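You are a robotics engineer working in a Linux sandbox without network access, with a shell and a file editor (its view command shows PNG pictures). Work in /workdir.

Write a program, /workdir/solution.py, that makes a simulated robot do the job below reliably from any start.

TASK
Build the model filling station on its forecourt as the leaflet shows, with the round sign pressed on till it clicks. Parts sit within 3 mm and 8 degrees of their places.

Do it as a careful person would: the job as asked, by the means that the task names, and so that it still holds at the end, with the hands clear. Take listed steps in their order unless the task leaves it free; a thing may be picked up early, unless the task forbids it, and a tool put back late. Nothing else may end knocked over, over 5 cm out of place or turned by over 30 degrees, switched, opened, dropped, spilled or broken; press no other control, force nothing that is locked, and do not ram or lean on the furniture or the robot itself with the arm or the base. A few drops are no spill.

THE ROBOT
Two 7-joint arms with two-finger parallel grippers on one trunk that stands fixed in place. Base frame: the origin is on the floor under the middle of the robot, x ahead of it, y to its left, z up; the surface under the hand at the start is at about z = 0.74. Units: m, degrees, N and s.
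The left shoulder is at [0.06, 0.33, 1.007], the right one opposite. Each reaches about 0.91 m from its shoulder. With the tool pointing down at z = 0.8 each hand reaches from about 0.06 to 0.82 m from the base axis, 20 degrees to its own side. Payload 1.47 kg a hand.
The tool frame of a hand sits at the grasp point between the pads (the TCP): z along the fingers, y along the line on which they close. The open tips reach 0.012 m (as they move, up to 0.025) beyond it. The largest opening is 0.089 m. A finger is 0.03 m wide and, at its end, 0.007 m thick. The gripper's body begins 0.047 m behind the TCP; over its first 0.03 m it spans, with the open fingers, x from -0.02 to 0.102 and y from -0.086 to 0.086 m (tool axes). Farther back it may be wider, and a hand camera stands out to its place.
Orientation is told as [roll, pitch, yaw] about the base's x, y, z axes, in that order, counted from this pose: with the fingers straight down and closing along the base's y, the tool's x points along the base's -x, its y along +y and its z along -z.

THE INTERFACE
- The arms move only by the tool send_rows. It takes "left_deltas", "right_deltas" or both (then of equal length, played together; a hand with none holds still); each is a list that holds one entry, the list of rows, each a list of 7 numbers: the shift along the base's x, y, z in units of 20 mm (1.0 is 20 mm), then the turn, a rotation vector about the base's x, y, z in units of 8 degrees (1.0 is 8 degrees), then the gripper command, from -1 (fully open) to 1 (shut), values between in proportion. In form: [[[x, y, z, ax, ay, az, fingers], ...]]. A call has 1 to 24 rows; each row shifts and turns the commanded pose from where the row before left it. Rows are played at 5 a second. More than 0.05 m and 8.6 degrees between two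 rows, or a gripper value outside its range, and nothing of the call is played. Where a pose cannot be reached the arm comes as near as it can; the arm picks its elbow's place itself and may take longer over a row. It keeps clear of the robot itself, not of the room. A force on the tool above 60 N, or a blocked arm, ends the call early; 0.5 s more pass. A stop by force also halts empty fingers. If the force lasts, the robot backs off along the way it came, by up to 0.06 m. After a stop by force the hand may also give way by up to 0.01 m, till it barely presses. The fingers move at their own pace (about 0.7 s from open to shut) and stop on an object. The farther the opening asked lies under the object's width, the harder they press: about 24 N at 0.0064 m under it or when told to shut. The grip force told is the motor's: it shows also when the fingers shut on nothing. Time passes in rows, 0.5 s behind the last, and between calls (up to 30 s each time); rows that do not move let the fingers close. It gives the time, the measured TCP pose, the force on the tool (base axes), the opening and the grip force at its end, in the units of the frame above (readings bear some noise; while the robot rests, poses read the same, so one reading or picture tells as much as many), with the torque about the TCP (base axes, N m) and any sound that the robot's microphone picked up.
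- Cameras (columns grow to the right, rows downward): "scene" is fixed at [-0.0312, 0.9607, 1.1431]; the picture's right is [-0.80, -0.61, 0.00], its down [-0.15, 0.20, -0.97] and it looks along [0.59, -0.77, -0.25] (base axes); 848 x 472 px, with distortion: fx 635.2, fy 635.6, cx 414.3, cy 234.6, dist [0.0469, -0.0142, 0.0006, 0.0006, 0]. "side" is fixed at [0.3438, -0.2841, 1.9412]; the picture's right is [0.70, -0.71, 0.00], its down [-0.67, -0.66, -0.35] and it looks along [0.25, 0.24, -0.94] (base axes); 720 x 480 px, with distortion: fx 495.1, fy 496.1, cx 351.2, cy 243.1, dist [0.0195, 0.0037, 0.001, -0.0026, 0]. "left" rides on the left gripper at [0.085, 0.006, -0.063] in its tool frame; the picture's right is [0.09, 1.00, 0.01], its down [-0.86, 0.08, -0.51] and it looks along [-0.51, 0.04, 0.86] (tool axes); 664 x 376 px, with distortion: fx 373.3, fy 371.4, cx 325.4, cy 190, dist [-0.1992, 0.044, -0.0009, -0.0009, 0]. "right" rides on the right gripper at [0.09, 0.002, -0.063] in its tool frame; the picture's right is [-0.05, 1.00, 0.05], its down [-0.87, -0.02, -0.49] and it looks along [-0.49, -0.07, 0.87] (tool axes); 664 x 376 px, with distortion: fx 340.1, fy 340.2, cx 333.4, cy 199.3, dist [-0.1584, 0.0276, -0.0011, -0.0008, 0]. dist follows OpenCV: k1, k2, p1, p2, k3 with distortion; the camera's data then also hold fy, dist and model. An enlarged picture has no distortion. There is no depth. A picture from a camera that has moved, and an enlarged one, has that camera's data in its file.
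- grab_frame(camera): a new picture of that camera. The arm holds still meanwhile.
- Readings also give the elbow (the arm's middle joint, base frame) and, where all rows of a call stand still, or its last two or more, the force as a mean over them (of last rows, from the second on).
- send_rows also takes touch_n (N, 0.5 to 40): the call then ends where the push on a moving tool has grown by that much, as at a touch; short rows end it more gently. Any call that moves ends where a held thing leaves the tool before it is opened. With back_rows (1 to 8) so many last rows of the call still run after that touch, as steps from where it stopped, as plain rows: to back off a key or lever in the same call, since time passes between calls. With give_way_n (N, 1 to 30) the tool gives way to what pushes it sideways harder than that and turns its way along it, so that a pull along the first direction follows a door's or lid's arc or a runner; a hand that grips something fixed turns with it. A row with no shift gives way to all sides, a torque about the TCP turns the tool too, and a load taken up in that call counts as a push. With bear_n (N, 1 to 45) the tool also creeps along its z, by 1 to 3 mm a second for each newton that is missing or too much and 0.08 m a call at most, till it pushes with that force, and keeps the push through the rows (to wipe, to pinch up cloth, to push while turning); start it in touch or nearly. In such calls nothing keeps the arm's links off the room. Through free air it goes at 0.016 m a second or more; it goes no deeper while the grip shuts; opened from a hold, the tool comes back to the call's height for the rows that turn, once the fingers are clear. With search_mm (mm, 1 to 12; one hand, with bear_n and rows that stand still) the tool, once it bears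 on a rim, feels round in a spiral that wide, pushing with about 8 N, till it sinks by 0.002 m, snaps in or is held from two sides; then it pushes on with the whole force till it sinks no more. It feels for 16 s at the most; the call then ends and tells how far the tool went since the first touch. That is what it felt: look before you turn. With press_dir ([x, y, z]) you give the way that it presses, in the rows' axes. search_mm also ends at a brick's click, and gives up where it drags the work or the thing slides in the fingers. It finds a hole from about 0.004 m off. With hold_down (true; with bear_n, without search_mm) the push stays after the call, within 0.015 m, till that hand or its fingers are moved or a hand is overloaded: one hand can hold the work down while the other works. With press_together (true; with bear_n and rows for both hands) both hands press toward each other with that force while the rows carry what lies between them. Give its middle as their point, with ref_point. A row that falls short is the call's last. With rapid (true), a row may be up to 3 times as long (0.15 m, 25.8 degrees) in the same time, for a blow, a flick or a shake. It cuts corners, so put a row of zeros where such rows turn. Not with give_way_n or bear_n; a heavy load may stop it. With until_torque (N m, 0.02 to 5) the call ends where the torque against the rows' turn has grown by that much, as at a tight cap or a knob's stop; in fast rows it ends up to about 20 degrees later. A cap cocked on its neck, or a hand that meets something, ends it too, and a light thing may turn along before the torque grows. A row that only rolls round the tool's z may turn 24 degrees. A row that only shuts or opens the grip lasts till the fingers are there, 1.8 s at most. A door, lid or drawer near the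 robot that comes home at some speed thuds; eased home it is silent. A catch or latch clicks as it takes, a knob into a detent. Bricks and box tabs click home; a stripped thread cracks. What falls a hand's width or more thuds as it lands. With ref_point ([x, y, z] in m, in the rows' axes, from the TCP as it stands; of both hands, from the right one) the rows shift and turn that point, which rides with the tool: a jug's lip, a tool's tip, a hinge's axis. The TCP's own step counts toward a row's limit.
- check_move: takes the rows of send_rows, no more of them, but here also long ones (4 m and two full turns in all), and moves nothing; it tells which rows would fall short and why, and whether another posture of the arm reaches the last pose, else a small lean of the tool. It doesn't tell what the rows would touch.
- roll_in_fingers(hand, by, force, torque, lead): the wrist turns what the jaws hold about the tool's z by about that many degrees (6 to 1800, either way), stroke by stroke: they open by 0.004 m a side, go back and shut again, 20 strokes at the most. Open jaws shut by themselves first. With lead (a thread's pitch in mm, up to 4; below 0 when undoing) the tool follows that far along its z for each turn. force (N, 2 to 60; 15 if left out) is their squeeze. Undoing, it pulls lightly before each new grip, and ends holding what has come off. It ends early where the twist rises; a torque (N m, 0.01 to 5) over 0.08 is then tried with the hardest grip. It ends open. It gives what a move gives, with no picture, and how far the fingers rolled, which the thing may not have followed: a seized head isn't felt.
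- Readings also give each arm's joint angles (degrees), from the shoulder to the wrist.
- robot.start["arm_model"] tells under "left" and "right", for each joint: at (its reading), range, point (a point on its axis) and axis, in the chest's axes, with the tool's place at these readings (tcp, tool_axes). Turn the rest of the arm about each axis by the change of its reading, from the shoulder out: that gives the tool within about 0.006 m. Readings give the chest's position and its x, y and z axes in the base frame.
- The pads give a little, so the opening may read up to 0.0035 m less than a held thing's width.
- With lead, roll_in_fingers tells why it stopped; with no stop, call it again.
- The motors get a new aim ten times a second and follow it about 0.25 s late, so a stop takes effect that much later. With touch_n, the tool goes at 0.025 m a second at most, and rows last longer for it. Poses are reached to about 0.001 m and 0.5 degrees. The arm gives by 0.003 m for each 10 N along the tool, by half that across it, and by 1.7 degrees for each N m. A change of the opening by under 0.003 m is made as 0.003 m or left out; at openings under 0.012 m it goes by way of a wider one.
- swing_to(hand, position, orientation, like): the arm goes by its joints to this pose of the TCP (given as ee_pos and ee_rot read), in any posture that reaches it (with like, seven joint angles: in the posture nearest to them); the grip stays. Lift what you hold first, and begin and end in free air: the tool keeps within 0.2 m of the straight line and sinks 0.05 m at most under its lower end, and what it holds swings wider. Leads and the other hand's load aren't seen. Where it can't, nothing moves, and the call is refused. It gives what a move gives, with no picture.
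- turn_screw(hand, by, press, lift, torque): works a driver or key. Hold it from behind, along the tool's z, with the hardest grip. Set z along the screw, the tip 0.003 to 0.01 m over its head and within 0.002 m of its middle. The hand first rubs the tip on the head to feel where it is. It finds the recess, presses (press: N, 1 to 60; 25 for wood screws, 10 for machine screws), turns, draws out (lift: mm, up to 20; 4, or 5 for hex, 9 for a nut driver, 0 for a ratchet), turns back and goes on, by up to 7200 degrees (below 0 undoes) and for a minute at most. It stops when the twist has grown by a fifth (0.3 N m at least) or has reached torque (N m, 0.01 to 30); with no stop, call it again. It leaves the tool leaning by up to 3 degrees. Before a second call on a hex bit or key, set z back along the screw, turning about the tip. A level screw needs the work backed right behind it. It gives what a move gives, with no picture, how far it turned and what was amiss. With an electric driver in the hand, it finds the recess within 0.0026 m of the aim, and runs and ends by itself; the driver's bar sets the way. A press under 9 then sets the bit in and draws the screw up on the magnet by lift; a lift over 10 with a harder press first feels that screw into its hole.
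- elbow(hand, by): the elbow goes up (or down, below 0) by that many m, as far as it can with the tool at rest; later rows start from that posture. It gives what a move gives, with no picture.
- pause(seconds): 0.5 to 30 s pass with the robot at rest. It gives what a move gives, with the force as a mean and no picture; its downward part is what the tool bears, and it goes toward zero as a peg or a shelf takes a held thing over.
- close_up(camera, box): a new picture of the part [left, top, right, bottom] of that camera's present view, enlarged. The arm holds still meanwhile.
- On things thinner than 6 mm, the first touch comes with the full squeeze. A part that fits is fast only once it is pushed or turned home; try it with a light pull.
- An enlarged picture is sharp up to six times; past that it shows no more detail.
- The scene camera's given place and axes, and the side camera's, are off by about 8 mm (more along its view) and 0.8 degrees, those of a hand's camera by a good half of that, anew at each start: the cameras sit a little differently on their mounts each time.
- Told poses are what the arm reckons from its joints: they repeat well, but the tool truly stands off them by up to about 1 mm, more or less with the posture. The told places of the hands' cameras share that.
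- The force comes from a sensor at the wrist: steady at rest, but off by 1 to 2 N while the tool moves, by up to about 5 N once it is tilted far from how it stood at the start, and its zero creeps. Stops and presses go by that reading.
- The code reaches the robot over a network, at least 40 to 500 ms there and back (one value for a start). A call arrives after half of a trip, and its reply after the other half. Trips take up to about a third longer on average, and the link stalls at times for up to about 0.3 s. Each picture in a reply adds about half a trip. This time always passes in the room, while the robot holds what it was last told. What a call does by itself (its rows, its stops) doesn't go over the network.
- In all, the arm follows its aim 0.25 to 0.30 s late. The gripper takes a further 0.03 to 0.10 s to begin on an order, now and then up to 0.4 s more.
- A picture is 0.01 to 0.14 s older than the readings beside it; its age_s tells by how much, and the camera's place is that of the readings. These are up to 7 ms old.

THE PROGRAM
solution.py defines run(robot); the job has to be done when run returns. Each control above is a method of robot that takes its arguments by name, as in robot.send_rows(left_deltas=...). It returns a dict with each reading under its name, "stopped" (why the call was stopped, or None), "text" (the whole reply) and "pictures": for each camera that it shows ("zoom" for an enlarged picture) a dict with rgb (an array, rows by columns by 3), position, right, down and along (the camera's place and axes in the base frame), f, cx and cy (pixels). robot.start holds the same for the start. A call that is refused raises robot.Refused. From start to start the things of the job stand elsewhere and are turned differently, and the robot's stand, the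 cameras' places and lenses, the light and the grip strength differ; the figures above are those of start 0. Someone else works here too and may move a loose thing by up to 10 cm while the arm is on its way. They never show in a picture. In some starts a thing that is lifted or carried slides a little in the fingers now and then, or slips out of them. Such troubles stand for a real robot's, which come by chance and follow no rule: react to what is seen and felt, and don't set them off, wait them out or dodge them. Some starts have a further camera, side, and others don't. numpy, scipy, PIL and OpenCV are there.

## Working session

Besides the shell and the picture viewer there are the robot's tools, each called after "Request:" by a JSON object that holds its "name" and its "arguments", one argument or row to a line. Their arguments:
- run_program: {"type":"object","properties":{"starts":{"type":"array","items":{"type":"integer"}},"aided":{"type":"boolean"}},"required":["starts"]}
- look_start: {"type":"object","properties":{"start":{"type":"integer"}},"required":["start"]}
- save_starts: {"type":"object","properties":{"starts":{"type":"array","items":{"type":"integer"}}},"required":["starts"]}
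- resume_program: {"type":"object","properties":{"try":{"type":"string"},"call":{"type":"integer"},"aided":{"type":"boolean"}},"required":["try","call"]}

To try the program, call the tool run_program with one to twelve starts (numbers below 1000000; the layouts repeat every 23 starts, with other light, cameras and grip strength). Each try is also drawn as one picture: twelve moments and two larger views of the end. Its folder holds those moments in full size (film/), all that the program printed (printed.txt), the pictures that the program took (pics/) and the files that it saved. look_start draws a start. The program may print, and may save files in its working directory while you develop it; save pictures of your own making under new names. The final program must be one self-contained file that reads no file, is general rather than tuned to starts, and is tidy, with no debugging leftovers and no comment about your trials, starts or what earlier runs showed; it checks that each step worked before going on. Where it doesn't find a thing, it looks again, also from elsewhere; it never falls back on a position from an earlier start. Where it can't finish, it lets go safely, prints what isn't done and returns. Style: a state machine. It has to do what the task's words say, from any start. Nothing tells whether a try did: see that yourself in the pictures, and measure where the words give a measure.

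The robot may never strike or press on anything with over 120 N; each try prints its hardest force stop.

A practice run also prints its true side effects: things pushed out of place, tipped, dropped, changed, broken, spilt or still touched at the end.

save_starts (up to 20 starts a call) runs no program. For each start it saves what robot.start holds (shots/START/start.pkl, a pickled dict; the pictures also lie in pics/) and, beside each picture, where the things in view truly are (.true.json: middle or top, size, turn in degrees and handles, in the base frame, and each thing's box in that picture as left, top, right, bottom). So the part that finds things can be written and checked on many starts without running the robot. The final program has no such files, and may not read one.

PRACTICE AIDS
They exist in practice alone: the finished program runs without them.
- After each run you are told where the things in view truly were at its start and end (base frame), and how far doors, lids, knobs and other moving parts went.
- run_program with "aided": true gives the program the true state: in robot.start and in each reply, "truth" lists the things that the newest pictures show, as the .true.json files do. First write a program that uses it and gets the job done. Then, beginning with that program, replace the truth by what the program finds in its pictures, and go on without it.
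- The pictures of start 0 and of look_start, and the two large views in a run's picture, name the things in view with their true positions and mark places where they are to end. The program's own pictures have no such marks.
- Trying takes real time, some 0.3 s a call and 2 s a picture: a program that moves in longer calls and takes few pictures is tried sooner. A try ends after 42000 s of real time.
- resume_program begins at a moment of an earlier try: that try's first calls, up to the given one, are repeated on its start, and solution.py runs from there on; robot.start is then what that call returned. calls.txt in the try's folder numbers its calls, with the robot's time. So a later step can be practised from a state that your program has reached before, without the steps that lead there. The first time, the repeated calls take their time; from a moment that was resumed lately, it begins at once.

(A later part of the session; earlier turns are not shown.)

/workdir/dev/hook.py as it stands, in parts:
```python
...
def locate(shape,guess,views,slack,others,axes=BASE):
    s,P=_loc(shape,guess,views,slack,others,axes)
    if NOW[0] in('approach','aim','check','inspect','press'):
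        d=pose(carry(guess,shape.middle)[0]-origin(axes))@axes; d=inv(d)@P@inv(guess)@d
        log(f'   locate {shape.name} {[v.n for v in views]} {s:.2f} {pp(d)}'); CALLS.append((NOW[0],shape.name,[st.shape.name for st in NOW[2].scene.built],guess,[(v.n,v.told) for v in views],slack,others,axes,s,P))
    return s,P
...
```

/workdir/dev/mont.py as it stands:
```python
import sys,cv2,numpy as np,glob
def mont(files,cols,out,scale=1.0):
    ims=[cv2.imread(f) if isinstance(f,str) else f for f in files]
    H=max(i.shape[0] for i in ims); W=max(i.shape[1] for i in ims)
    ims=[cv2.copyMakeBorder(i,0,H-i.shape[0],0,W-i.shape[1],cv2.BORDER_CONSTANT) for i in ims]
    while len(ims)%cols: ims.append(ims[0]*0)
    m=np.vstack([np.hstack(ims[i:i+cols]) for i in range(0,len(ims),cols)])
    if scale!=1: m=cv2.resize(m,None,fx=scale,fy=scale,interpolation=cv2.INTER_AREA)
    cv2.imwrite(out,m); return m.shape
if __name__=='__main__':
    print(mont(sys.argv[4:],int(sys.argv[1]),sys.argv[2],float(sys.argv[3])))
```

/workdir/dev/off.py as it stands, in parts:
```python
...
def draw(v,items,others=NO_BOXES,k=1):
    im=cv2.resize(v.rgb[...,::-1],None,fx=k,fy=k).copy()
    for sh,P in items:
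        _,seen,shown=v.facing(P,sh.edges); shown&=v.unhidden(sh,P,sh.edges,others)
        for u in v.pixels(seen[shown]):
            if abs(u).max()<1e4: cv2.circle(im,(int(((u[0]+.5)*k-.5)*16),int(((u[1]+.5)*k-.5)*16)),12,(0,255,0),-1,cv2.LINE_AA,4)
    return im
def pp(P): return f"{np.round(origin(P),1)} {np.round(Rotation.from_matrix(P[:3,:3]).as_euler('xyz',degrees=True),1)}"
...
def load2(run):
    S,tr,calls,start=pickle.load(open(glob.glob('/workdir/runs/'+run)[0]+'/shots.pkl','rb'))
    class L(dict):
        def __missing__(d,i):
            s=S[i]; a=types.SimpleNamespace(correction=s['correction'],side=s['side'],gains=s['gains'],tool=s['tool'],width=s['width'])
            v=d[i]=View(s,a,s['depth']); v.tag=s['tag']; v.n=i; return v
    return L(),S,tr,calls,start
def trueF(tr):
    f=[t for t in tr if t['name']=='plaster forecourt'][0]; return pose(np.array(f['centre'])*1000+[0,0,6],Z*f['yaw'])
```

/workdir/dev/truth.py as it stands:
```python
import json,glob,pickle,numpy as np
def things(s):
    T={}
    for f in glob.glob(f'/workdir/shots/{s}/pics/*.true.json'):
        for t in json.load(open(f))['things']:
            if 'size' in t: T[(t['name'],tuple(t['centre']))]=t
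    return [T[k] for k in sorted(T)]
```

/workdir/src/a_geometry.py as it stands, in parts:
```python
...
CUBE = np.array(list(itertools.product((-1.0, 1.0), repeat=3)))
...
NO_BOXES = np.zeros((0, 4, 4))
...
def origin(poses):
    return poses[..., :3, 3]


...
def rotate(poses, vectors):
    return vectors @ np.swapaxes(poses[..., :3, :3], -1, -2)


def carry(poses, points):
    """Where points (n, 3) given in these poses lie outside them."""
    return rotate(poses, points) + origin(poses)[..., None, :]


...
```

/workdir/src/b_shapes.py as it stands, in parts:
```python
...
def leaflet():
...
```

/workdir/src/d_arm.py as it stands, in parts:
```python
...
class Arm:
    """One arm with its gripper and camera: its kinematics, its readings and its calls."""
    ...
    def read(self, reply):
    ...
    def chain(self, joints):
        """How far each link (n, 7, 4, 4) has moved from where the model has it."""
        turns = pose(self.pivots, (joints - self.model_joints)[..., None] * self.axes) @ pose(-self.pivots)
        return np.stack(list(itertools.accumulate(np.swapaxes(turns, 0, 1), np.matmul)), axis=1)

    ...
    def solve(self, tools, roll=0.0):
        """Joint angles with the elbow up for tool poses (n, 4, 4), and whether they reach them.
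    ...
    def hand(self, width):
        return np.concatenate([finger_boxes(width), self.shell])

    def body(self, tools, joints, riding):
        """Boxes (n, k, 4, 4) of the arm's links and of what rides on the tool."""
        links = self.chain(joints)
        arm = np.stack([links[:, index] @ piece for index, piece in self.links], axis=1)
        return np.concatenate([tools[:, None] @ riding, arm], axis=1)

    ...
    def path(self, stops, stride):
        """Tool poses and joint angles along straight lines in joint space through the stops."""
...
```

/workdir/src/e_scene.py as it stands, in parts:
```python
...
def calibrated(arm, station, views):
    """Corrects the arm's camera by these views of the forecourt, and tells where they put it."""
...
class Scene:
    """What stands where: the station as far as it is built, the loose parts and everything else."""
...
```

```bash
cd /workdir; cat dev/off.py dev/show.py dev/simscene.py; cut -c1-220 runs/021_start0/log.txt | head -150
```

```text
"""offline helpers"""
import sys,glob,pickle,time,types; sys.path.insert(0,'/workdir/dev')
exec(''.join(open(f).read() for f in sorted(glob.glob('/workdir/src/*.py'))))
from truth import things
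from mont import mont
np.set_printoptions(suppress=True,linewidth=200)
def load(run,gains=None):
    S,tr=pickle.load(open(run+'/shots.pkl','rb'))[:2]
    arms={h:types.SimpleNamespace(correction=np.eye(4),side=h,gains=np.array(gains or [1,1,1.])) for h in('left','right')}; V=[]
    for s in S:
        a=arms[s['side']]; a.tool=s['tool']; a.width=s['width']
        v=View(s,a,s.get('depth',(s['position'][2]*1000-770)/-s['along'][2])); v.tag=s['tag']; v.rgb=s['rgb']; V.append(v)
    return V,tr,arms
def draw(v,items,others=NO_BOXES,k=1):
    im=cv2.resize(v.rgb[...,::-1],None,fx=k,fy=k).copy()
    for sh,P in items:
        _,seen,shown=v.facing(P,sh.edges); shown&=v.unhidden(sh,P,sh.edges,others)
        for u in v.pixels(seen[shown]):
            if abs(u).max()<1e4: cv2.circle(im,(int(((u[0]+.5)*k-.5)*16),int(((u[1]+.5)*k-.5)*16)),12,(0,255,0),-1,cv2.LINE_AA,4)
    return im
def pp(P): return f"{np.round(origin(P),1)} {np.round(Rotation.from_matrix(P[:3,:3]).as_euler('xyz',degrees=True),1)}"
def grid2(x,y,z,p): return np.stack(np.meshgrid(np.arange(*x,p),np.arange(*y,p),[z]),-1).reshape(-1,3).astype(float)
TN={'short wall':'short shop wall','long wall':'long shop wall','shop front':'shop front','roof':'shop roof','red pump':'red fuel pump','green pump':'green fuel pump','column':'canopy column','canopy':'station canopy','pole':'sign pole','sign':'round sign','taxi':'model taxi'}
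def err(sh,P,tr):
    c=carry(P,sh.middle)[0]; T=[t for t in tr if t['name']==TN[sh.name]]
    if not T: return 'notruth'
    t=min(T,key=lambda t:norm(np.array(t['centre'])*1000-c)); yaw=np.degrees(np.arctan2(P[1,0],P[0,0])); per=360/len(sh.twins)
    if sh.name=='sign': per=180
    d=c-np.array(t['centre'])*1000; a=(yaw+90*(sh.name=='short wall')-t['yaw']+per/2)%per-per/2
    return ('ok ' if norm(d)<3.5 and abs(a)<5 else 'BAD')+f"{np.round(d,1)} {a:.0f} t{t['tilt']}"

GAINS={0:[205,187,171],10:[210,197,179],13:[196,192,175],19:[194,182,170],2:[216,193,177],9:[189,181,178]}
GAINS={k:list(np.mean(v)/np.array(v)) for k,v in GAINS.items()}

def load2(run):
    S,tr,calls,start=pickle.load(open(glob.glob('/workdir/runs/'+run)[0]+'/shots.pkl','rb'))
    class L(dict):
        def __missing__(d,i):
            s=S[i]; a=types.SimpleNamespace(correction=s['correction'],side=s['side'],gains=s['gains'],tool=s['tool'],width=s['width'])
            v=d[i]=View(s,a,s['depth']); v.tag=s['tag']; v.n=i; return v
    return L(),S,tr,calls,start
def trueF(tr):
    f=[t for t in tr if t['name']=='plaster forecourt'][0]; return pose(np.array(f['centre'])*1000+[0,0,6],Z*f['yaw'])
"""show.py run[_startS] cols scale indices|tags -> tmp/m.png"""
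import sys,pickle,glob; sys.path.insert(0,'/workdir/dev')
from mont import mont
import cv2
r=sys.argv[1].split(':')
d=glob.glob(f'/workdir/runs/{int(r[0]):03d}_'+('start'+r[1] if len(r)>1 else '*'))[0]
S=pickle.load(open(d+'/shots.pkl','rb'))
if isinstance(S,tuple): S=S[0]
if len(sys.argv)==2: print(' '.join(f"{i}:{s['tag']}" for i,s in enumerate(S))); sys.exit()
sel=[]
for a in sys.argv[4:]:
    sel+=[int(a)] if a.lstrip('-').isdigit() else [i for i,s in enumerate(S) if a in s['tag']]
ims=[]
for i in sel:
    im=S[i]['rgb'][...,::-1].copy(); cv2.putText(im,str(i),(5,22),0,.8,(0,255,255),2); ims.append(im)
print(mont(ims,int(sys.argv[2]),'/workdir/tmp/m.png',float(sys.argv[3])))
"""truth scenes for offline planning"""
exec(open('/workdir/dev/off.py').read())
SH={s.shape.name:s.shape for s in STEPS}
def true_things(tr):
    out=[]
    for n,sh in SH.items():
        for t in tr:
            if t['name']!=TN[n]: continue
            R=spin(Z,t['yaw']+90*(n=='short wall'))@(spin(X,90) if t['tilt']>45 else BASE)
            out.append(Thing(sh,pose(np.array(t['centre'])*1000)@R@pose(-sh.middle)))
    return out
def truth_scene(s):
    st=pickle.load(open(f'/workdir/shots/{s}/start.pkl','rb')); rob=types.SimpleNamespace(start=st)
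    arms=[Arm(rob,h) for h in('left','right')]; tr=things(s); nm={t['name']:t for t in tr}
    if 'plaster forecourt' in nm: f=nm['plaster forecourt']; F=pose(np.array(f['centre'])*1000+[0,0,6],Z*f['yaw'])
    else: return None,None
    sc=Scene.__new__(Scene); sc.station=Thing(forecourt(),F); sc.board=Thing(board(),F@pose((0,30,-24))); sc.leaflet=Thing(leaflet(),F@pose((366,188,-24)))
    sc.built=[]; sc.clutter=NO_BOXES; sc.loose=true_things(tr)
    return sc,arms
== unfold call 0 real 0
   #1 t2.0 send_rows l 5  F [0.1, 0.1, 0.0] w 88.9  
   #2 t4.0 send_rows r 5  F [0.3, 0.0, -0.2] w 88.9  
   #3 t8.3 swing_to l 0  F [0.2, 0.6, -0.4] w 88.9  
   #4 t10.8 swing_to r 0  F [0.1, 0.1, -0.2] w 88.9  
   #5 t13.2 swing_to r 0  F [0.1, 0.0, -0.3] w 88.9  
== orient call 5 real 8
   #6 t18.5 send_rows l 21  F [0.3, 0.1, -0.2] w 88.9  
   #7 t19.9 elbow l 0  F [0.2, 0.0, -0.2] w 88.9  ['left hand out of reach, approached as far as the arm can: row 1']
   elbow (293, 37) (295, 37) [0.2, 0.1]
   picture 0 left
   #9 t25.9 send_rows l 21  F [0.0, -0.1, -0.3] w 88.9  
   #10 t27.3 elbow l 0  F [0.0, 0.1, -0.2] w 88.9  ['left hand out of reach, approached as far as the arm can: row 1']
   elbow (115, 35) (115, 35) [0.1, 0.0]
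   picture 1 left
   #12 t33.8 send_rows l 23  F [0.1, 0.2, -0.2] w 88.9  
   #13 t39.0 send_rows r 21  F [-0.2, 0.1, -0.1] w 88.9  
   #14 t40.4 elbow r 0  F [-0.1, 0.1, -0.1] w 88.9  ['right hand out of reach, approached as far as the arm can: row 1']
   elbow (376, 32) (374, 32) [0.0, 0.0]
   picture 2 right
   #16 t46.2 send_rows r 20  F [-0.3, -0.1, -0.1] w 88.9  
   #17 t47.6 elbow r 0  F [-0.2, -0.1, -0.2] w 88.9  ['right hand out of reach, approached as far as the arm can: row 1']
   elbow (140, 35) (140, 36) [0.0, 0.0]
   picture 3 right
== calibrate call 18 real 34
   #19 t57.1 send_rows r 16  F [-0.2, -0.1, 0.2] w 88.9  
   #20 t58.7 elbow r 0  F [-0.4, 0.2, 0.3] w 88.9  ['right hand out of reach, approached as far as the arm can: row 1']
   elbow (251, 36) (165, 25) [0.5, 0.0]
   picture 4 right
   #22 t63.2 send_rows r 13  F [-0.4, -0.5, -0.1] w 88.9  
   #23 t66.8 send_rows r 13  F [-0.2, 0.0, 0.2] w 88.9  
   #24 t68.3 elbow r 0  F [-0.2, 0.1, -0.1] w 88.9  ['right hand out of reach, approached as far as the arm can: row 1']
   elbow (292, 32) (194, 22) [0.3, 0.1]
   picture 5 right
   #26 t74.6 send_rows r 21  F [0.0, 0.1, 0.1] w 88.9  
   #27 t79.8 send_rows r 21  F [0.2, -0.1, -0.4] w 88.9  
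   #28 t81.2 elbow r 0  F [-0.1, -0.1, -0.4] w 88.9  ['right hand out of reach, approached as far as the arm can: row 1']
   elbow (72, 11) (72, 11) [0.0, 0.0]
   picture 6 right
   #30 t86.1 send_rows r 15  F [-0.5, 0.0, -0.3] w 88.9  
   #31 t90.1 send_rows r 15  F [0.0, -0.1, -0.4] w 88.9  
   #32 t91.6 elbow r 0  F [0.0, -0.1, -0.6] w 88.9  ['right hand out of reach, approached as far as the arm can: row 1']
   elbow (442, 30) (360, 25) [0.1, 0.0]
   picture 7 right
   #34 t98.1 send_rows r 23  F [-0.5, -0.1, -0.2] w 88.9  
   picture 8 right
   #36 t104.3 send_rows r 18  F [-0.5, -0.2, 0.0] w 88.9  
   #37 t108.8 send_rows r 17  F [-0.1, -0.1, -0.2] w 88.9  
   #38 t110.3 elbow r 0  F [-0.3, -0.1, -0.1] w 88.9  ['right hand out of reach, approached as far as the arm can: row 1']
   elbow (329, -20) (226, -14) [0.2, 0.0]
   #39 t115.0 send_rows l 18  F [-0.2, 0.2, 0.0] w 88.9  
   #40 t119.7 send_rows l 18  F [0.3, 0.3, -0.4] w 88.9  
   #41 t121.2 elbow l 0  F [-0.3, 0.6, 0.0] w 88.9  ['left hand out of reach, approached as far as the arm can: row 1']
   elbow (319, 25) (160, 13) [0.2, 0.0]
   picture 9 left
   #43 t126.2 send_rows l 15  F [-0.1, 0.2, -0.2] w 88.9  
   #44 t130.2 send_rows l 15  F [-0.4, 0.0, -0.3] w 88.9  
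   picture 10 left
   #46 t136.2 send_rows l 20  F [-0.6, -0.3, -0.1] w 88.9  
   #47 t141.2 send_rows l 20  F [-0.7, 0.0, -0.1] w 88.9  
   #48 t142.9 elbow l 0  F [-0.6, -0.1, -0.2] w 88.9  ['left hand out of reach, approached as far as the arm can: row 1']
   elbow (758, 45) (401, 25) [0.4, 0.1]
   picture 11 left
   #50 t147.8 send_rows l 14  F [-0.2, -0.2, 0.0] w 88.9  
   #51 t151.4 send_rows l 13  F [-0.3, -0.2, -0.5] w 88.9  
   picture 12 left
   #53 t157.2 send_rows l 19  F [-0.6, 0.0, -0.1] w 88.9  
   #54 t161.8 send_rows l 18  F [-0.4, 0.2, -0.3] w 88.9  
   picture 13 left
!! Trouble('the views of the left camera do not agree')
== recover call 55 real 127
== orient call 55 real 127
   #56 t167.8 send_rows l 17  F [0.0, -0.3, 0.0] w 88.9  
   #57 t172.3 send_rows l 17  F [0.1, 0.2, -0.2] w 88.9  
   picture 14 left
   #59 t178.3 send_rows l 21  F [-0.1, 0.2, -0.1] w 88.9  
   picture 15 left
   #61 t184.6 send_rows l 22  F [-0.1, 0.1, -0.2] w 88.9  
   #62 t186.3 elbow l 0  F [-0.2, 0.4, -0.4] w 88.9  ['left hand out of reach, approached as far as the arm can: row 1']
   elbow (303, -24) (80, -7) [0.5, 0.1]
   #63 t191.6 send_rows r 21  F [-0.4, 0.0, 0.0] w 88.9  
   #64 t193.0 elbow r 0  F [-0.3, 0.3, 0.1] w 88.9  ['right hand out of reach, approached as far as the arm can: row 1']
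   elbow (124, 20) (124, 20) [0.1, 0.0]
   picture 16 right
   #66 t198.8 send_rows r 20  F [-0.4, 0.0, 0.0] w 88.9  
   #67 t200.2 elbow r 0  F [-0.3, 0.0, 0.2] w 88.9  ['right hand out of reach, approached as far as the arm can: row 1']
   elbow (67, 14) (67, 14) [0.1, 0.0]
   picture 17 right
== calibrate call 68 real 155
   #69 t210.0 send_rows r 17  F [-0.4, -0.2, 0.2] w 88.9  
   #70 t211.3 elbow r 0  F [-0.6, -0.1, 0.4] w 88.9  ['right hand out of reach, approached as far as the arm can: row 1']
   elbow (159, 17) (159, 17) [0.0, 0.0]
   picture 18 right
   #72 t216.4 send_rows r 16  F [-0.1, 0.0, 0.8] w 88.9  
   #73 t220.5 send_rows r 15  F [0.2, 0.0, 0.0] w 88.9  
   #74 t221.8 elbow r 0  F [-0.1, 0.0, -0.1] w 88.9  ['right hand out of reach, approached as far as the arm can: row 1']
   elbow (80, 10) (81, 10) [0.1, 0.1]
   picture 19 right
   #76 t228.6 send_rows r 24  F [0.1, -0.4, -0.2] w 88.9  
   #77 t234.4 send_rows r 24  F [-0.1, -0.1, 0.1] w 88.9  
   #78 t236.0 elbow r 0  F [-0.3, 0.0, 0.4] w 88.9  ['right hand out of reach, approached as far as the arm can: row 1']
   elbow (374, 19) (58, 3) [0.4, 0.1]
   picture 20 right
   #80 t241.0 send_rows r 15  F [0.2, -0.3, -0.1] w 88.9  
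   #81 t245.1 send_rows r 15  F [0.0, -0.1, 0.0] w 88.9  
   #82 t246.4 elbow r 0  F [0.1, -0.3, -0.2] w 88.9  ['right hand out of reach, approached as far as the arm can: row 1']
   elbow (141, 9) (141, 9) [0.2, 0.0]
   picture 21 right
   #84 t251.1 send_rows r 13  F [-0.3, 0.6, 0.1] w 88.9  
   #85 t254.8 send_rows r 13  F [-0.5, -0.1, 0.2] w 88.9  
   #86 t256.6 elbow r 0  F [-0.5, 0.1, 0.2] w 88.9  ['right hand out of reach, approached as far as the arm can: row 1']
   elbow (573, -30) (573, -30) [0.0, 0.0]
   picture 22 right
   #88 t262.8 send_rows r 18  F [-0.4, 0.0, 0.2] w 88.9  
   #89 t267.4 send_rows r 18  F [0.0, 0.0, -0.2] w 88.9  
   #90 t269.3 elbow r 0  F [-0.1, 0.0, 0.3] w 88.9  ['right hand out of reach, approached as far as the arm can: row 1']
   elbow (552, -30) (141, -9) [0.8, 0.0]
   #91 t274.3 send_rows l 19  F [-0.3, -0.2, -0.5] w 88.9  
   #92 t279.1 send_rows l 19  F [0.2, -0.2, -0.3] w 88.9  
   #93 t280.5 elbow l 0  F [0.3, -0.1, -0.1] w 88.9  ['left hand out of reach, approached as far as the arm can: row 1']
   elbow (154, 18) (154, 18) [0.0, 0.0]
   picture 23 left
   #95 t285.6 send_rows l 16  F [-0.3, -0.4, 0.0] w 88.9  
   #96 t289.7 send_rows l 15  F [-0.3, -0.2, -0.4] w 88.9  
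   #97 t291.0 elbow l 0  F [-0.2, -0.2, -0.3] w 88.9  ['left hand out of reach, approached as far as the arm can: row 1']
   elbow (135, 18) (135, 18) [0.0, 0.0]
   picture 24 left
   #99 t295.6 send_rows l 13  F [-0.2, -0.4, 0.1] w 88.9  
   #100 t299.0 send_rows l 12  F [0.1, 0.0, -0.3] w 88.9  
   #101 t300.7 elbow l 0  F [-0.2, -0.2, -0.2] w 88.9  ['left hand out of reach, approached as far as the arm can: row 1']
   elbow (583, 40) (298, 21) [0.5, 0.2]
   picture 25 left
   #103 t307.2 send_rows l 23  F [0.0, 0.0, 0.0] w 88.9  
   #104 t308.8 elbow l 0  F [-0.2, -0.1, -0.2] w 88.9  ['left hand out of reach, approached as far as the arm can: row 1']
   elbow (490, 46) (298, 30) [0.8, 0.1]
   picture 26 left
   #106 t313.9 send_rows l 16  F [-0.1, -0.3, -0.6] w 88.9  
   #107 t315.3 elbow l 0  F [0.3, -0.2, -0.4] w 88.9  ['left hand out of reach, approached as far as the arm can: row 1']
   elbow (133, 28) (133, 28) [0.1, 0.0]
   picture 27 left
   cal ['[-1.6, 2.0, -0.5] [0.1, 0.2, -0.0]', '[2.9, 2.6, 1.1] [0.3, -0.1, 0.1]'] [662.6, -0.3, 763.4] [0.0, 0.0, -91.3] leaflet [155.4, -130.2, -24.0] [-0.0, -0.0, 179.8] board [-0.0, 30.6, -24.0] [0.0, 0.0, -0.2]
== survey call 108 real 231
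   #109 t322.8 send_rows l 19  F [-0.1, -0.4, -0.2] w 88.9  
   #110 t324.1 elbow l 0  F [0.1, -0.1, -0.3] w 88.9  ['left hand out of reach, approached as far as the arm can: row 1']
   elbow (239, 24) (238, 24) [0.1, 0.1]
   picture 28 left
   #112 t330.3 send_rows l 21  F [0.2, 0.0, -0.3] w 88.9  
   picture 29 left
   #114 t336.1 send_rows l 19  F [0.3, -0.1, -0.4] w 88.9  
   #115 t340.7 send_rows l 18  F [-0.1, -0.1, -0.5] w 88.9  
```

View /workdir/start0/pics/000_side.png

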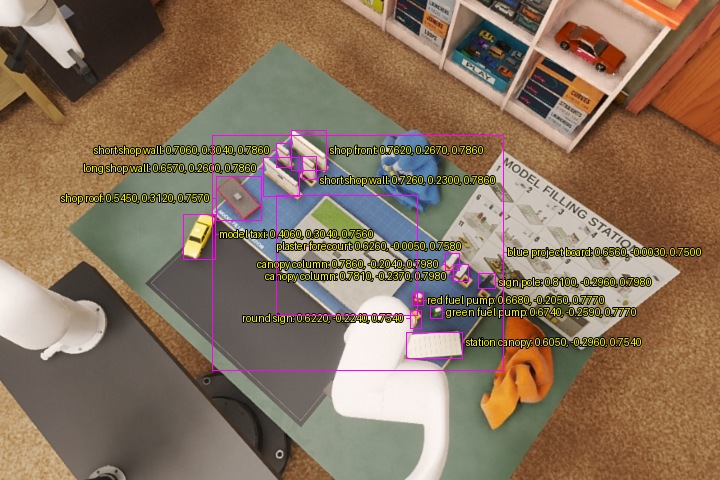

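```bash
cd /workdir; cat > tmp/k1.py <<'E'
exec(open('/workdir/dev/off.py').read())
V,S,tr,calls,start=load2('021_start0')
rob=types.SimpleNamespace(start=start)
arms={h:Arm(rob,h) for h in('left','right')}
a=arms['left']
print(a.pivots.round(0),a.axes.round(2),a.model_joints,a.limits,pp(a.model_tool))
for i,s in enumerate(S):
    a=arms[s['side']]
    q,ok=a.solve(s['tool'][None])
    e=carry(a.chain(np.array([s['joints'],q[0]]))[:,3],a.pivots[3])[:,0]
    B=a.body(s['tool'][None],s['joints'][None],a.hand(89))[0]
    low=carry(B,CUBE)[...,2].min(1)
    print(i,s['tag'],s['side'][0],pp(s['tool']),s['joints'].round(0),q[0].round(0),ok[0],e.round(0).tolist(),low.min().round(0),low.argmin())
E
python3 tmp/k1.py
```

```text
[[  60.  330. 1007.]
 [  60.  330. 1007.]
 [ 101.  339. 1297.]
 [ 140.  374. 1290.]
 [ 405.  604. 1288.]
 [ 405.  604. 1288.]
 [ 462.  654. 1191.]] [[ 0.    0.   -1.  ]
 [-0.22  0.97  0.  ]
 [-0.14 -0.03 -0.99]
 [-0.65  0.75  0.07]
 [-0.73 -0.65  0.23]
 [-0.67  0.75  0.  ]
 [ 0.    0.    1.  ]] [-12.87   8.14 -28.29  95.91   3.96  76.94 138.19] [[-168.  168.]
 [-109.  111.]
 [-168.  168.]
 [  32.  174.]
 [-168.  168.]
 [  15.  171.]
 [-168.  168.]] [ 461.6  654.4 1041.6] [-180.   -0. -180.]
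0 orient l [ 517.6  178.7 1183.9] [-177.7  -30.4   84.6] [  8.  21.  37.  60. -40. 120. 116.] [ 33.  17.   0.  62. -28. 115. 109.] True [[197.0, 279.0, 1266.0], [389.0, 483.0, 1173.0]] 928.0 17
1 orient l [ 559.4  142.8 1164.5] [-177.2  -30.5   -5.9] [-15. -13.  35. 107.  -4.  55.  18.] [ 25. -10.   0. 106. -15.  56.  25.] True [[47.0, 295.0, 1302.0], [-14.0, 202.0, 1329.0]] 936.0 17
2 orient r [ 523.2 -173.3 1181.8] [175.8 -29.3 -86.6] [ 14.  26.  32.  51. -39. 125. 116.] [ 32.  23.   0.  53. -27. 120. 110.] True [[216.0, -264.0, 1251.0], [389.0, -596.0, 1249.0]] 928.0 17
3 orient r [ 552.5 -137.1 1161.6] [175.5 -29.1   3.4] [-13. -11.  36. 105.  -9.  59.  24.] [ 27.  -9.   0. 105. -18.  60.  31.] True [[52.0, -297.0, 1303.0], [20.0, -164.0, 1271.0]] 939.0 17
4 calibrate r [588.7 -25.7 932.3] [-170.6  -16.5  -47. ] [ 13.  22.  25. 100. -31.  52.  98.] [ 34.  20.   0. 101. -20.  49.  91.] True [[206.0, -274.0, 1260.0], [278.0, -420.0, 1289.0]] 909.0 5
5 calibrate r [550.7  72.2 899.9] [143.3  12.3  83.3] [ 32.  30.  22.  96. -59.  59.  -3.] [ 49.  29.   0.  97. -48.  52.  -8.] True [[211.0, -212.0, 1235.0], [340.0, -352.0, 1267.0]] 857.0 0
6 calibrate r [ 586.4 -132.7  871. ] [ 134.1   23.5 -158.8] [ -5.  25.  11. 111.  58.  57. 115.] [  4.  25.   0. 110.  62.  60. 113.] True [[231.0, -336.0, 1251.0], [242.0, -406.0, 1262.0]] 823.0 0
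7 calibrate r [ 688.4 -205.1  854.1] [-114.5  -13.9    4.4] [-25.  52.  25.  82.  51.  69. -49.] [ -8.  49.   0.  81.  68.  79. -54.] True [[305.0, -418.0, 1151.0], [277.0, -778.0, 1155.0]] 795.0 9
8 calibrate r [609.2  22.6 935.7] [163.6 -15.2  23. ] [ 41.  30.  -3.  86. -22.  56.  29.] [ 39.  30.   0.  85. -24.  57.  30.] True [[207.0, -207.0, 1235.0], [194.0, -181.0, 1227.0]] 907.0 0
9 calibrate l [630.1 -28.1 937.2] [-166.   -15.9    4.7] [ 32.  43.  13.  63. -31.  76.  56.] [ 39.  42.   0.  64. -22.  74.  52.] True [[256.0, 196.0, 1186.0], [353.0, 314.0, 1137.0]] 902.0 17
10 calibrate l [591.2  99.1 900.8] [-146.7   12.6  153.9] [  6.  23.   7. 103.  40.  58. 140.] [ 12.  23.   0. 103.  42.  59. 138.] True [[223.0, 306.0, 1255.0], [234.0, 336.0, 1239.0]] 860.0 5
11 calibrate l [686.9 138.6 841.2] [116.6 -56.9 -31.4] [-18.  65.  25.  66.  52.  81. -94.] [ -4.  63.   0.  64.  71.  91. -99.] True [[340.0, 396.0, 1086.0], [313.0, 745.0, 891.0]] 801.0 0
12 calibrate l [ 585.2 -100.2  903.7] [ 177.7   21.1 -125.1] [ 46.  57.   0.  42. -20.  88. -76.] [ 46.  57.   0.  42. -20.  88. -76.] True [[250.0, 131.0, 1121.0], [247.0, 133.0, 1122.0]] 885.0 0
13 calibrate l [590.3 138.8 853.8] [134.9  17.2  45.6] [  6.  17.   7. 125.  85.  32.  -9.] [ 12.  17.   0. 125.  87.  34. -10.] True [[195.0, 310.0, 1271.0], [200.0, 325.0, 1260.0]] 806.0 0
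14 orient l [ 484.4  173.5 1184.7] [-177.4  -30.2   84.1] [ 34.  11.   2.  70. -28. 115. 112.] [ 35.  11.   0.  70. -27. 115. 112.] True [[150.0, 268.0, 1284.0], [154.0, 273.0, 1283.0]] 935.0 17
15 orient l [ 530.4  162.3 1164.2] [-177.8  -30.3   -5.5] [ 33. -17.  -7. 113. -17.  57.  26.] [ 24. -17.   0. 113. -14.  56.  24.] True [[35.0, 354.0, 1303.0], [53.0, 379.0, 1292.0]] 928.0 17
16 orient r [ 481.  -179.4 1186.3] [175.2 -28.4 -85.6] [ 18.  13.  20.  66. -29. 119. 115.] [ 34.  13.   0.  67. -25. 117. 112.] True [[164.0, -278.0, 1281.0], [216.0, -390.0, 1291.0]] 936.0 17
17 orient r [ 536.3 -145.6 1166. ] [174.8 -28.3   4.3] [ 11. -12.  14. 107. -13.  61.  26.] [ 27. -12.   0. 106. -18.  62.  30.] True [[46.0, -319.0, 1304.0], [31.0, -256.0, 1291.0]] 936.0 17
18 calibrate r [669.4 -38.4 933.5] [-170.8  -15.8   14.1] [11. 31. 17. 88. -3. 46. 10.] [24. 30.  0. 88.  9. 46.  3.] True [[247.0, -279.0, 1233.0], [311.0, -423.0, 1254.0]] 910.0 5
19 calibrate r [ 621.7 -135.7  861.8] [ 134.3   24.6 -159.1] [ -4.  31.  10. 103.  58.  58. 115.] [  4.  31.   0. 103.  62.  61. 113.] True [[255.0, -336.0, 1232.0], [267.0, -415.0, 1243.0]] 814.0 0
20 calibrate r [614.3  89.6 903. ] [178.8  23.9 124.3] [ 44.  58.   3.  43. -26.  84. -75.] [ 45.  58.   0.  43. -24.  84. -76.] True [[257.0, -137.0, 1120.0], [298.0, -176.0, 1128.0]] 885.0 0
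21 calibrate r [ 707.7 -136.7  860.9] [-138.    19.2  -15.1] [-2. 50.  9. 71. 42. 68.  7.] [ 3. 49.  0. 70. 49. 71.  4.] True [[317.0, -333.0, 1157.0], [334.0, -472.0, 1173.0]] 815.0 5
22 calibrate r [612.6  43.3 924.2] [-164.6  -27.9  -95. ] [ 56.  58. -30.  44.  -5.  89. 130.] [ 45.  56.   0.  43. -30.  92. 138.] True [[233.0, -117.0, 1121.0], [-92.0, 302.0, 902.0]] 895.0 5
23 calibrate l [623.6 -39.4 927.1] [-157.7  -26.8  -15.3] [ 29.  35.  18.  83. -50.  61.  58.] [ 42.  34.   0.  84. -40.  56.  53.] True [[235.0, 214.0, 1218.0], [327.0, 325.0, 1167.0]] 893.0 5
24 calibrate l [629.6 101.4 897.1] [-146.7   12.5  153.9] [ -3.  32.  18.  93.  31.  58. 145.] [ 11.  31.   0.  92.  41.  62. 140.] True [[257.0, 325.0, 1231.0], [299.0, 437.0, 1168.0]] 856.0 5
25 calibrate l [730.6 189.2 875.4] [135.   17.1  15.8] [-14.  53.  21.  67.  34.  68.   7.] [-2. 51.  0. 66. 50. 74.  1.] True [[320.0, 376.0, 1145.0], [337.0, 643.0, 1013.0]] 828.0 0
26 calibrate l [677.7  89.1 910.5] [-175.1  -48.5  -97.2] [ -14.   41.   30.   85.   36.   56. -107.] [   8.   38.    0.   84.   55.   65. -115.] True [[287.0, 358.0, 1198.0], [361.0, 602.0, 1045.0]] 888.0 5
27 calibrate l [599.2  18.4 921. ] [-155.6   -0.7 -147. ] [   2.   21.   28.  108.    6.   32. -125.] [  27.   19.    0.  108.   22.   34. -136.] True [[208.0, 301.0, 1264.0], [273.0, 397.0, 1200.0]] 889.0 5
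28 survey l [689.4 142.2 928. ] [167.4 -43.3 -71.6] [-14.  39.  24.  82.  34.  62. -88.] [  3.  37.   0.  81.  49.  68. -95.] True [[280.0, 361.0, 1205.0], [327.0, 567.0, 1095.0]] 901.0 0
29 survey l [607.5 -61.6 885.5] [ 176.4   35.4 -125.8] [ 47.  59.   1.  46. -34.  88. -72.] [ 47.  59.   0.  46. -34.  88. -72.] True [[250.0, 127.0, 1114.0], [259.0, 139.0, 1112.0]] 864.0 0
30 survey l [555.7 144.4 881.9] [-138.1   23.9 -173.7] [ 19.   8.  -6. 132.  86.  33. 117.] [ 13.   8.   0. 133.  85.  32. 117.] True [[148.0, 305.0, 1290.0], [145.0, 301.0, 1295.0]] 836.0 5
31 survey l [785.8 331.7 945.8] [168.1 -17.7  15.1] [  7.  39. -13.  72.  21.  51.   1.] [-2. 39.  0. 73. 10. 49.  6.] True [[285.0, 315.0, 1201.0], [278.0, 171.0, 1235.0]] 907.0 17
32 survey l [729.3 202.6 911.4] [-146.8   12.2  -86.2] [ 29.  29. -17. 100. -29.  26. -51.] [ 14.  28.   0.  99. -42.  30. -43.] True [[231.0, 254.0, 1239.0], [220.0, 145.0, 1256.0]] 871.0 5
33 survey l [678.8 342.1 885. ] [176.3  35.7 144.1] [ 18.  22. -23. 114.  65.  29.  90.] [ -3.  20.   0. 115.  55.  23.  95.] True [[213.0, 303.0, 1261.0], [196.0, 214.0, 1314.0]] 864.0 0
34 survey l [536.4 142.  928.4] [167.7 -43.7 108.3] [ 56.  33. -25.  88. -24.  89. 141.] [ 37.  31.   0.  87. -34.  93. 148.] True [[189.0, 176.0, 1227.0], [76.0, 15.0, 1259.0]] 902.0 0
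35 survey l [484.5 334.7 885.1] [176.4  35.4 114.2] [ 17.  -6. -30. 144.  49.  42.  64.] [-13.  -6.   0. 143.  53.  44.  62.] True [[79.0, 352.0, 1303.0], [84.0, 371.0, 1280.0]] 864.0 0
36 survey l [647.7 286.5 914.5] [177.7  21.4  24.4] [ 11.  46. -20.  60.  23.  96.  17.] [-0. 44.  0. 60. 11. 94. 24.] True [[304.0, 302.0, 1175.0], [284.0, 31.0, 1215.0]] 896.0 0
37 survey r [ 630.6 -106.9  949.1] [163.1 -14.9 113.2] [  19.   18.   -2.  102.   24.   46. -109.] [  17.   18.    0.  103.   23.   46. -108.] True [[193.0, -287.0, 1270.0], [189.0, -276.0, 1267.0]] 920.0 0
38 survey r [ 625.9 -227.9  876.4] [-138.1   19.5  -45.7] [  9.  20. -11. 117.  70.  48.   1.] [ -1.  19.   0. 117.  67.  45.   2.] True [[206.0, -317.0, 1266.0], [203.0, -266.0, 1254.0]] 831.0 5
39 survey r [598.3  24.9 891.2] [179.8  36.9 123.8] [ 51.  45.  -9.  70. -31.  75. -69.] [ 45.  45.   0.  70. -37.  77. -66.] True [[219.0, -146.0, 1178.0], [136.0, -44.0, 1143.0]] 872.0 0
40 survey r [ 734.6 -214.   953.3] [176.7 -10.4  93.1] [  6.  44.   1.  58.  10.  75. -88.] [  6.  43.   0.  58.  11.  75. -89.] True [[299.0, -305.0, 1183.0], [299.0, -319.0, 1186.0]] 904.0 17
41 survey r [ 701.  -372.3  855.6] [-120.4  -54.5    2.1] [ -34.   49.   14.   88.   69.   72. -100.] [ -24.   48.    0.   87.   77.   78. -102.] True [[278.0, -460.0, 1163.0], [211.0, -634.0, 1182.0]] 814.0 5
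42 survey r [ 629.  -122.9  876.6] [-138.    19.7 -166.3] [  30.   33.    6.   95.  -55.   66. -122.] [  34.   33.    0.   95.  -52.   65. -123.] True [[233.0, -224.0, 1225.0], [259.0, -270.0, 1237.0]] 831.0 5
43 survey r [ 515.4 -248.1  952.6] [176.6 -10.8 123.4] [   2.    1.    4.  118.   12.   63. -124.] [   5.    1.    0.  118.   12.   63. -124.] True [[117.0, -325.0, 1299.0], [117.0, -326.0, 1299.0]] 935.0 0
44 survey r [ 552.5 -409.7  846. ] [-114.4  -14.1    4.5] [-24.  41. -10.  95.  57.  96. -71.] [-32.  40.   0.  96.  52.  92. -69.] True [[267.0, -434.0, 1194.0], [319.0, -333.0, 1166.0]] 786.0 9
45 survey r [ 557.7 -124.1  881.6] [134.1  23.8  20.8] [ 45.  44.  -9.  77. -32.  94.  13.] [ 39.  43.   0.  76. -37.  96.  16.] True [[235.0, -167.0, 1183.0], [170.0, -65.0, 1149.0]] 834.0 0
```

```bash
cd /workdir; ls runs/021_start0 runs/021_start0/film; python3 dev/show.py 21:0 5 0.45 0 1 2 3 4 5 6 7 8 9 10 11 12 13 14
```

```text
runs/021_start0:
calls.txt
film
film.png
log.txt
pics
printed.txt
shots.pkl
solution.py
st

runs/021_start0/film:
00_0s.png
01_34s.png
02_63s.png
03_80s.png
04_104s.png
05_136s.png
06_172s.png
07_222s.png
08_279s.png
09_331s.png
10_415s.png
11_491s.png
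(509, 1494, 3)
```

View /workdir/tmp/m.png

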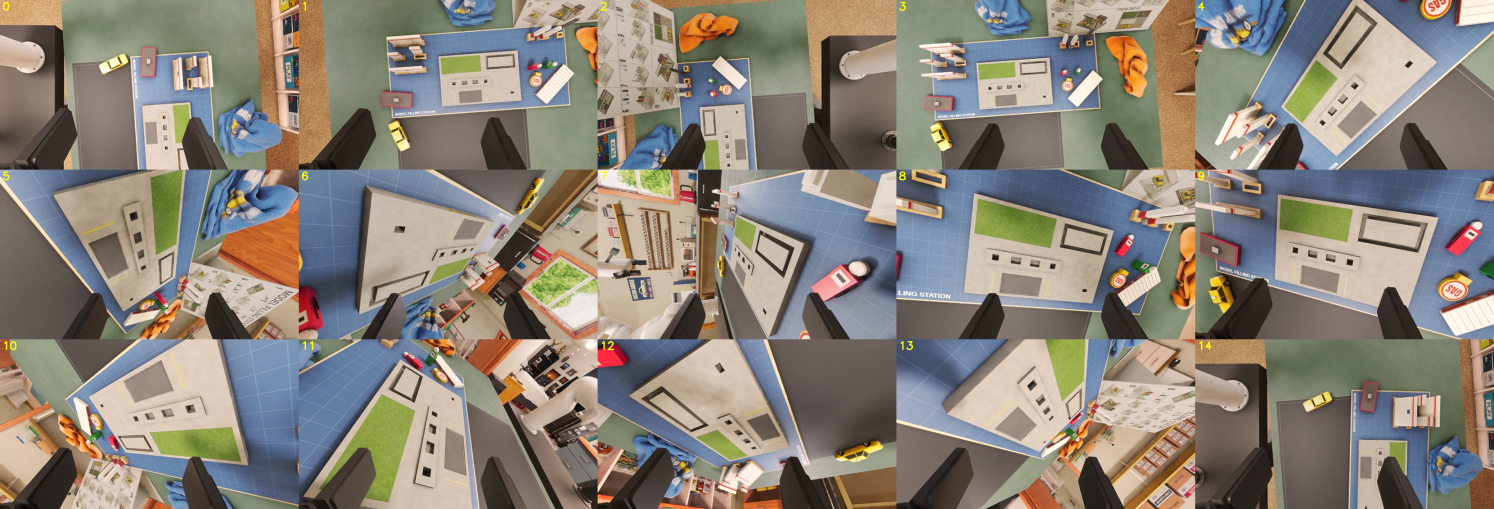

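```bash
cd /workdir; grep -v "send_rows\|elbow" runs/021_start4/log.txt | cut -c1-200 | grep -v picture | head -40; grep -n "carry(" src/*.py | grep -v "lattice\|corners\|CUBE" | cut -c1-190
```

```text
== unfold call 0 real 0
   #3 t5.1 swing_to l 0  F [0.2, -0.1, -0.1] w 88.8  
   #4 t6.9 swing_to l 0  F [0.0, -0.2, -0.1] w 88.8  
   #5 t9.6 swing_to r 0  F [0.0, -0.3, 0.0] w 88.8  
   #6 t11.1 swing_to r 0  F [0.1, 0.1, -0.1] w 88.8  
== orient call 6 real 7
== calibrate call 18 real 31
!! Trouble('the views of the right camera do not agree')
== recover call 36 real 129
== orient call 36 real 129
== calibrate call 53 real 159
!! Trouble('the views of the right camera do not agree')
== recover call 70 real 252
== orient call 70 real 252
== calibrate call 87 real 282
!! Trouble('the views of the right camera do not agree')
== recover call 106 real 316
src/a_geometry.py:72:def carry(poses, points):
src/a_geometry.py:118:    return (np.abs(carry(inv(boxes), points)).max(-1) < 1).any(0)
src/a_geometry.py:147:    begin = carry(into, eye[None])
src/a_geometry.py:148:    along = carry(into, points + unit(eye - points)) - begin + 1e-12
src/b_shapes.py:62:        covered = np.abs(carry(inv(piece), self.spots[:, 0])).max(1, initial=0) < 1.01
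src/b_shapes.py:71:            self.dots(carry(piece, np.array(grid)), normal, colour, weight)
src/b_shapes.py:73:                self.outline(carry(piece, normal + np.array([u + v, u - v, -u - v, v - u])), normal)
src/b_shapes.py:80:            self.edge(*carry(piece, np.array([u + v - along, u + v + along])), u, v)
src/b_shapes.py:207:    shape.dots(carry(disc, 22 * spokes), spokes, "yellow")
src/b_shapes.py:210:        shape.dots(carry(face, 18.5 * spokes), side, "red")
src/b_shapes.py:211:        shape.dots(carry(face, 14.5 * spokes[np.abs(spokes[:, 2]) > 0.6]), side, "white", 0.5)
src/b_shapes.py:213:            ring = [carry(face, radius * spokes), side + 0 * spokes, outer, np.cross(spokes, Y)]
src/b_shapes.py:259:        shape.outline(carry(level(*rim), np.array([Z + X + Y, Z + X - Y, Z - X - Y, Z - X + Y])), Z)
src/c_vision.py:65:        seen = carry(relative, marks[:, 0].astype(np.float32))
src/c_vision.py:72:        return ~hidden(origin(self.camera), carry(place, marks[:, 0] + 0.3 * marks[:, 1]), blockers)
src/c_vision.py:79:        cell = view.cells(carry(inv(view.camera), points))
src/c_vision.py:117:    pivot = pose(carry(place, shape.middle)[0] - origin(axes)) @ axes
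src/c_vision.py:146:    return np.concatenate([(carry(inv(camera) @ place, points) * planes).sum(1)
src/c_vision.py:194:    marks, upward = carry(rest, shape.spots[:, 0]), rotate(rest, shape.spots[:, 1])[:, 2] > 0.3
src/c_vision.py:220:        distance = norm(carry(trials, shape.middle) - carry(trials[0], shape.middle), axis=-1)[:, 0]
src/d_arm.py:30:        self.pivots = carry(chest, 1000 * np.array(model["point"]))
src/d_arm.py:101:            levers = origin(reached)[:, None] - carry(links, self.pivots[:, None])[:, :, 0]
src/d_arm.py:172:        actual, planned = carry(self.chain(postures)[:, 3], self.pivots[3])[:, 0]
src/d_arm.py:231:        seen = carry(inv(self.tool @ self.told_mount), points)
src/e_scene.py:22:        return carry(self.place, self.shape.middle)[0]
src/e_scene.py:56:    pixels = [np.int32(view.pixels(carry(inv(view.camera), plaster))).clip(0, view.size - 1) for view in views]
src/f_plan.py:22:            touching = inside(carry(tools, pad).reshape(-1, 3), shape.solids).reshape(len(tools), -1).mean(1)
src/g_job.py:115:            views = self.look_alone(arm, carry(station.place, top), 5, (260, 320, 380), twist=0.4)
src/g_job.py:151:                points = carry(things[0].place, step.shape.spots[:30, 0] + step.shape.spots[:30, 1])
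src/g_job.py:204:        return carry(inv(self.scene.goal(step)) @ self.plan.arm.tool @ self.held, corner)[0] - corner
src/g_job.py:213:        points = carry(place, shape.spots[:40, 0] + shape.spots[:40, 1])
src/g_job.py:320:        distance = norm(thing.middle - carry(scene.goal(step), step.shape.middle)[0])
```

```bash
cd /workdir; python3 - <<'E'
import re
p='src/a_geometry.py'; s=open(p).read()
s=s.replace("    return rotate(poses, points) + origin(poses)[..., None, :]","    return rotate(poses, np.atleast_2d(points)) + origin(poses)[..., None, :]")
open(p,'w').write(s)
E
cat > tmp/c1.py <<'E'
exec(open('/workdir/dev/off.py').read())
V,S,tr,calls,start=load2('021_start4')
print([(i,s['tag'],s['side'][0]) for i,s in enumerate(S)])
t=time.time(); ov=[V[i] for i in range(4)]; print('views',time.time()-t)
t=time.time(); sc=Scene(ov); print('scene',time.time()-t,pp(sc.station.place),pp(trueF(S[0]['truth'])),pp(inv(sc.station.place)@sc.leaflet.place))
vs=[V[i] for i in range(4,9)]
arm=vs[0].arm; arm.side='right'
for v in vs: v.arm=arm
for v in vs:
    t=time.time()
    r=[locate(sc.station.shape,sc.station.place,[v],(sp,sp,sp,.7,.7,1.5),NO_BOXES) for sp in (5,9,14)]
    print([(round(a,2),pp(b)) for a,b in r],round(time.time()-t,1))
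t=time.time()
try: print(pp(calibrated(arm,sc.station,vs)),pp(arm.correction))
except Trouble as e: print(e)
print(time.time()-t)
mont([draw(v,[(sc.station.shape,sc.station.place)]) for v in ov+vs],3,'tmp/m.png',0.7)
E
python3 tmp/c1.py
```

```text
[(0, 'orient', 'l'), (1, 'orient', 'l'), (2, 'orient', 'r'), (3, 'orient', 'r'), (4, 'calibrate', 'r'), (5, 'calibrate', 'r'), (6, 'calibrate', 'r'), (7, 'calibrate', 'r'), (8, 'calibrate', 'r'), (9, 'orient', 'l'), (10, 'orient', 'l'), (11, 'orient', 'r'), (12, 'orient', 'r'), (13, 'calibrate', 'r'), (14, 'calibrate', 'r'), (15, 'calibrate', 'r'), (16, 'calibrate', 'r'), (17, 'calibrate', 'r'), (18, 'orient', 'l'), (19, 'orient', 'l'), (20, 'orient', 'r'), (21, 'orient', 'r'), (22, 'calibrate', 'r'), (23, 'calibrate', 'r'), (24, 'calibrate', 'r'), (25, 'calibrate', 'r'), (26, 'calibrate', 'r')]
views 0.2562892436981201Traceback (most recent call last):
  File "/workdir/tmp/c1.py", line 5, in <module>
    t=time.time(); sc=Scene(ov); print('scene',time.time()-t,pp(sc.station.place),pp(trueF(S[0]['truth'])),pp(inv(sc.station.place)@sc.leaflet.place))
                                                                                     ~~~~~^^^^^^^^^^^^^^^
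  File "<string>", line 43, in trueF
IndexError: list index out of range
```

```bash
cd /workdir; sed -i "s/pp(trueF(S\[0\]\['truth'\])),//" tmp/c1.py; python3 tmp/c1.py | tail -9; python3 -c "
import sys; sys.path.insert(0,'dev')
from truth import things
print([t for t in things(4) if 'forec' in t['name']])"
```

```text
views 0.27480292320251465
scene 4.333318710327148 [692.6  -7.3 751.1] [ 0.   0.  76.8] [358.4 189.6 -14. ] [ 0.   0.  -0.5]
[(np.float64(0.99), '[698.3  -6.7 751.8] [ 0.2 -0.7 76.9]'), (np.float64(0.99), '[698.3  -6.7 751.8] [ 0.2 -0.7 76.9]'), (np.float64(0.99), '[698.3  -6.7 751.8] [ 0.2 -0.7 76.9]')] 0.1
[(np.float64(0.85), '[699.7 -17.4 750.6] [ 0.5  0.  76.2]'), (np.float64(0.86), '[700.1 -17.7 750.4] [ 0.4  0.1 76.2]'), (np.float64(0.86), '[700.1 -17.7 750.3] [ 0.4  0.1 76.2]')] 0.1
[(np.float64(0.91), '[703.4 -10.1 753.1] [-0.4 -0.2 76.2]'), (np.float64(0.91), '[703.4 -10.1 753.1] [-0.4 -0.2 76.2]'), (np.float64(0.91), '[703.4 -10.1 753.1] [-0.4 -0.2 76.2]')] 0.1
[(np.float64(0.95), '[694.7 -14.5 748.3] [ 0.4 -0.3 76.5]'), (np.float64(0.95), '[694.7 -14.5 748.3] [ 0.4 -0.3 76.5]'), (np.float64(0.95), '[694.7 -14.5 748.3] [ 0.4 -0.3 76.5]')] 0.1
[(np.float64(0.93), '[689.8  -7.4 758.3] [ 0.4 -0.2 77.3]'), (np.float64(0.93), '[689.8  -7.4 758.4] [ 0.4 -0.2 77.3]'), (np.float64(0.93), '[689.8  -7.4 758.4] [ 0.4 -0.2 77.3]')] 0.1
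the views of the right camera do not agree
0.5935337543487549
[]
```

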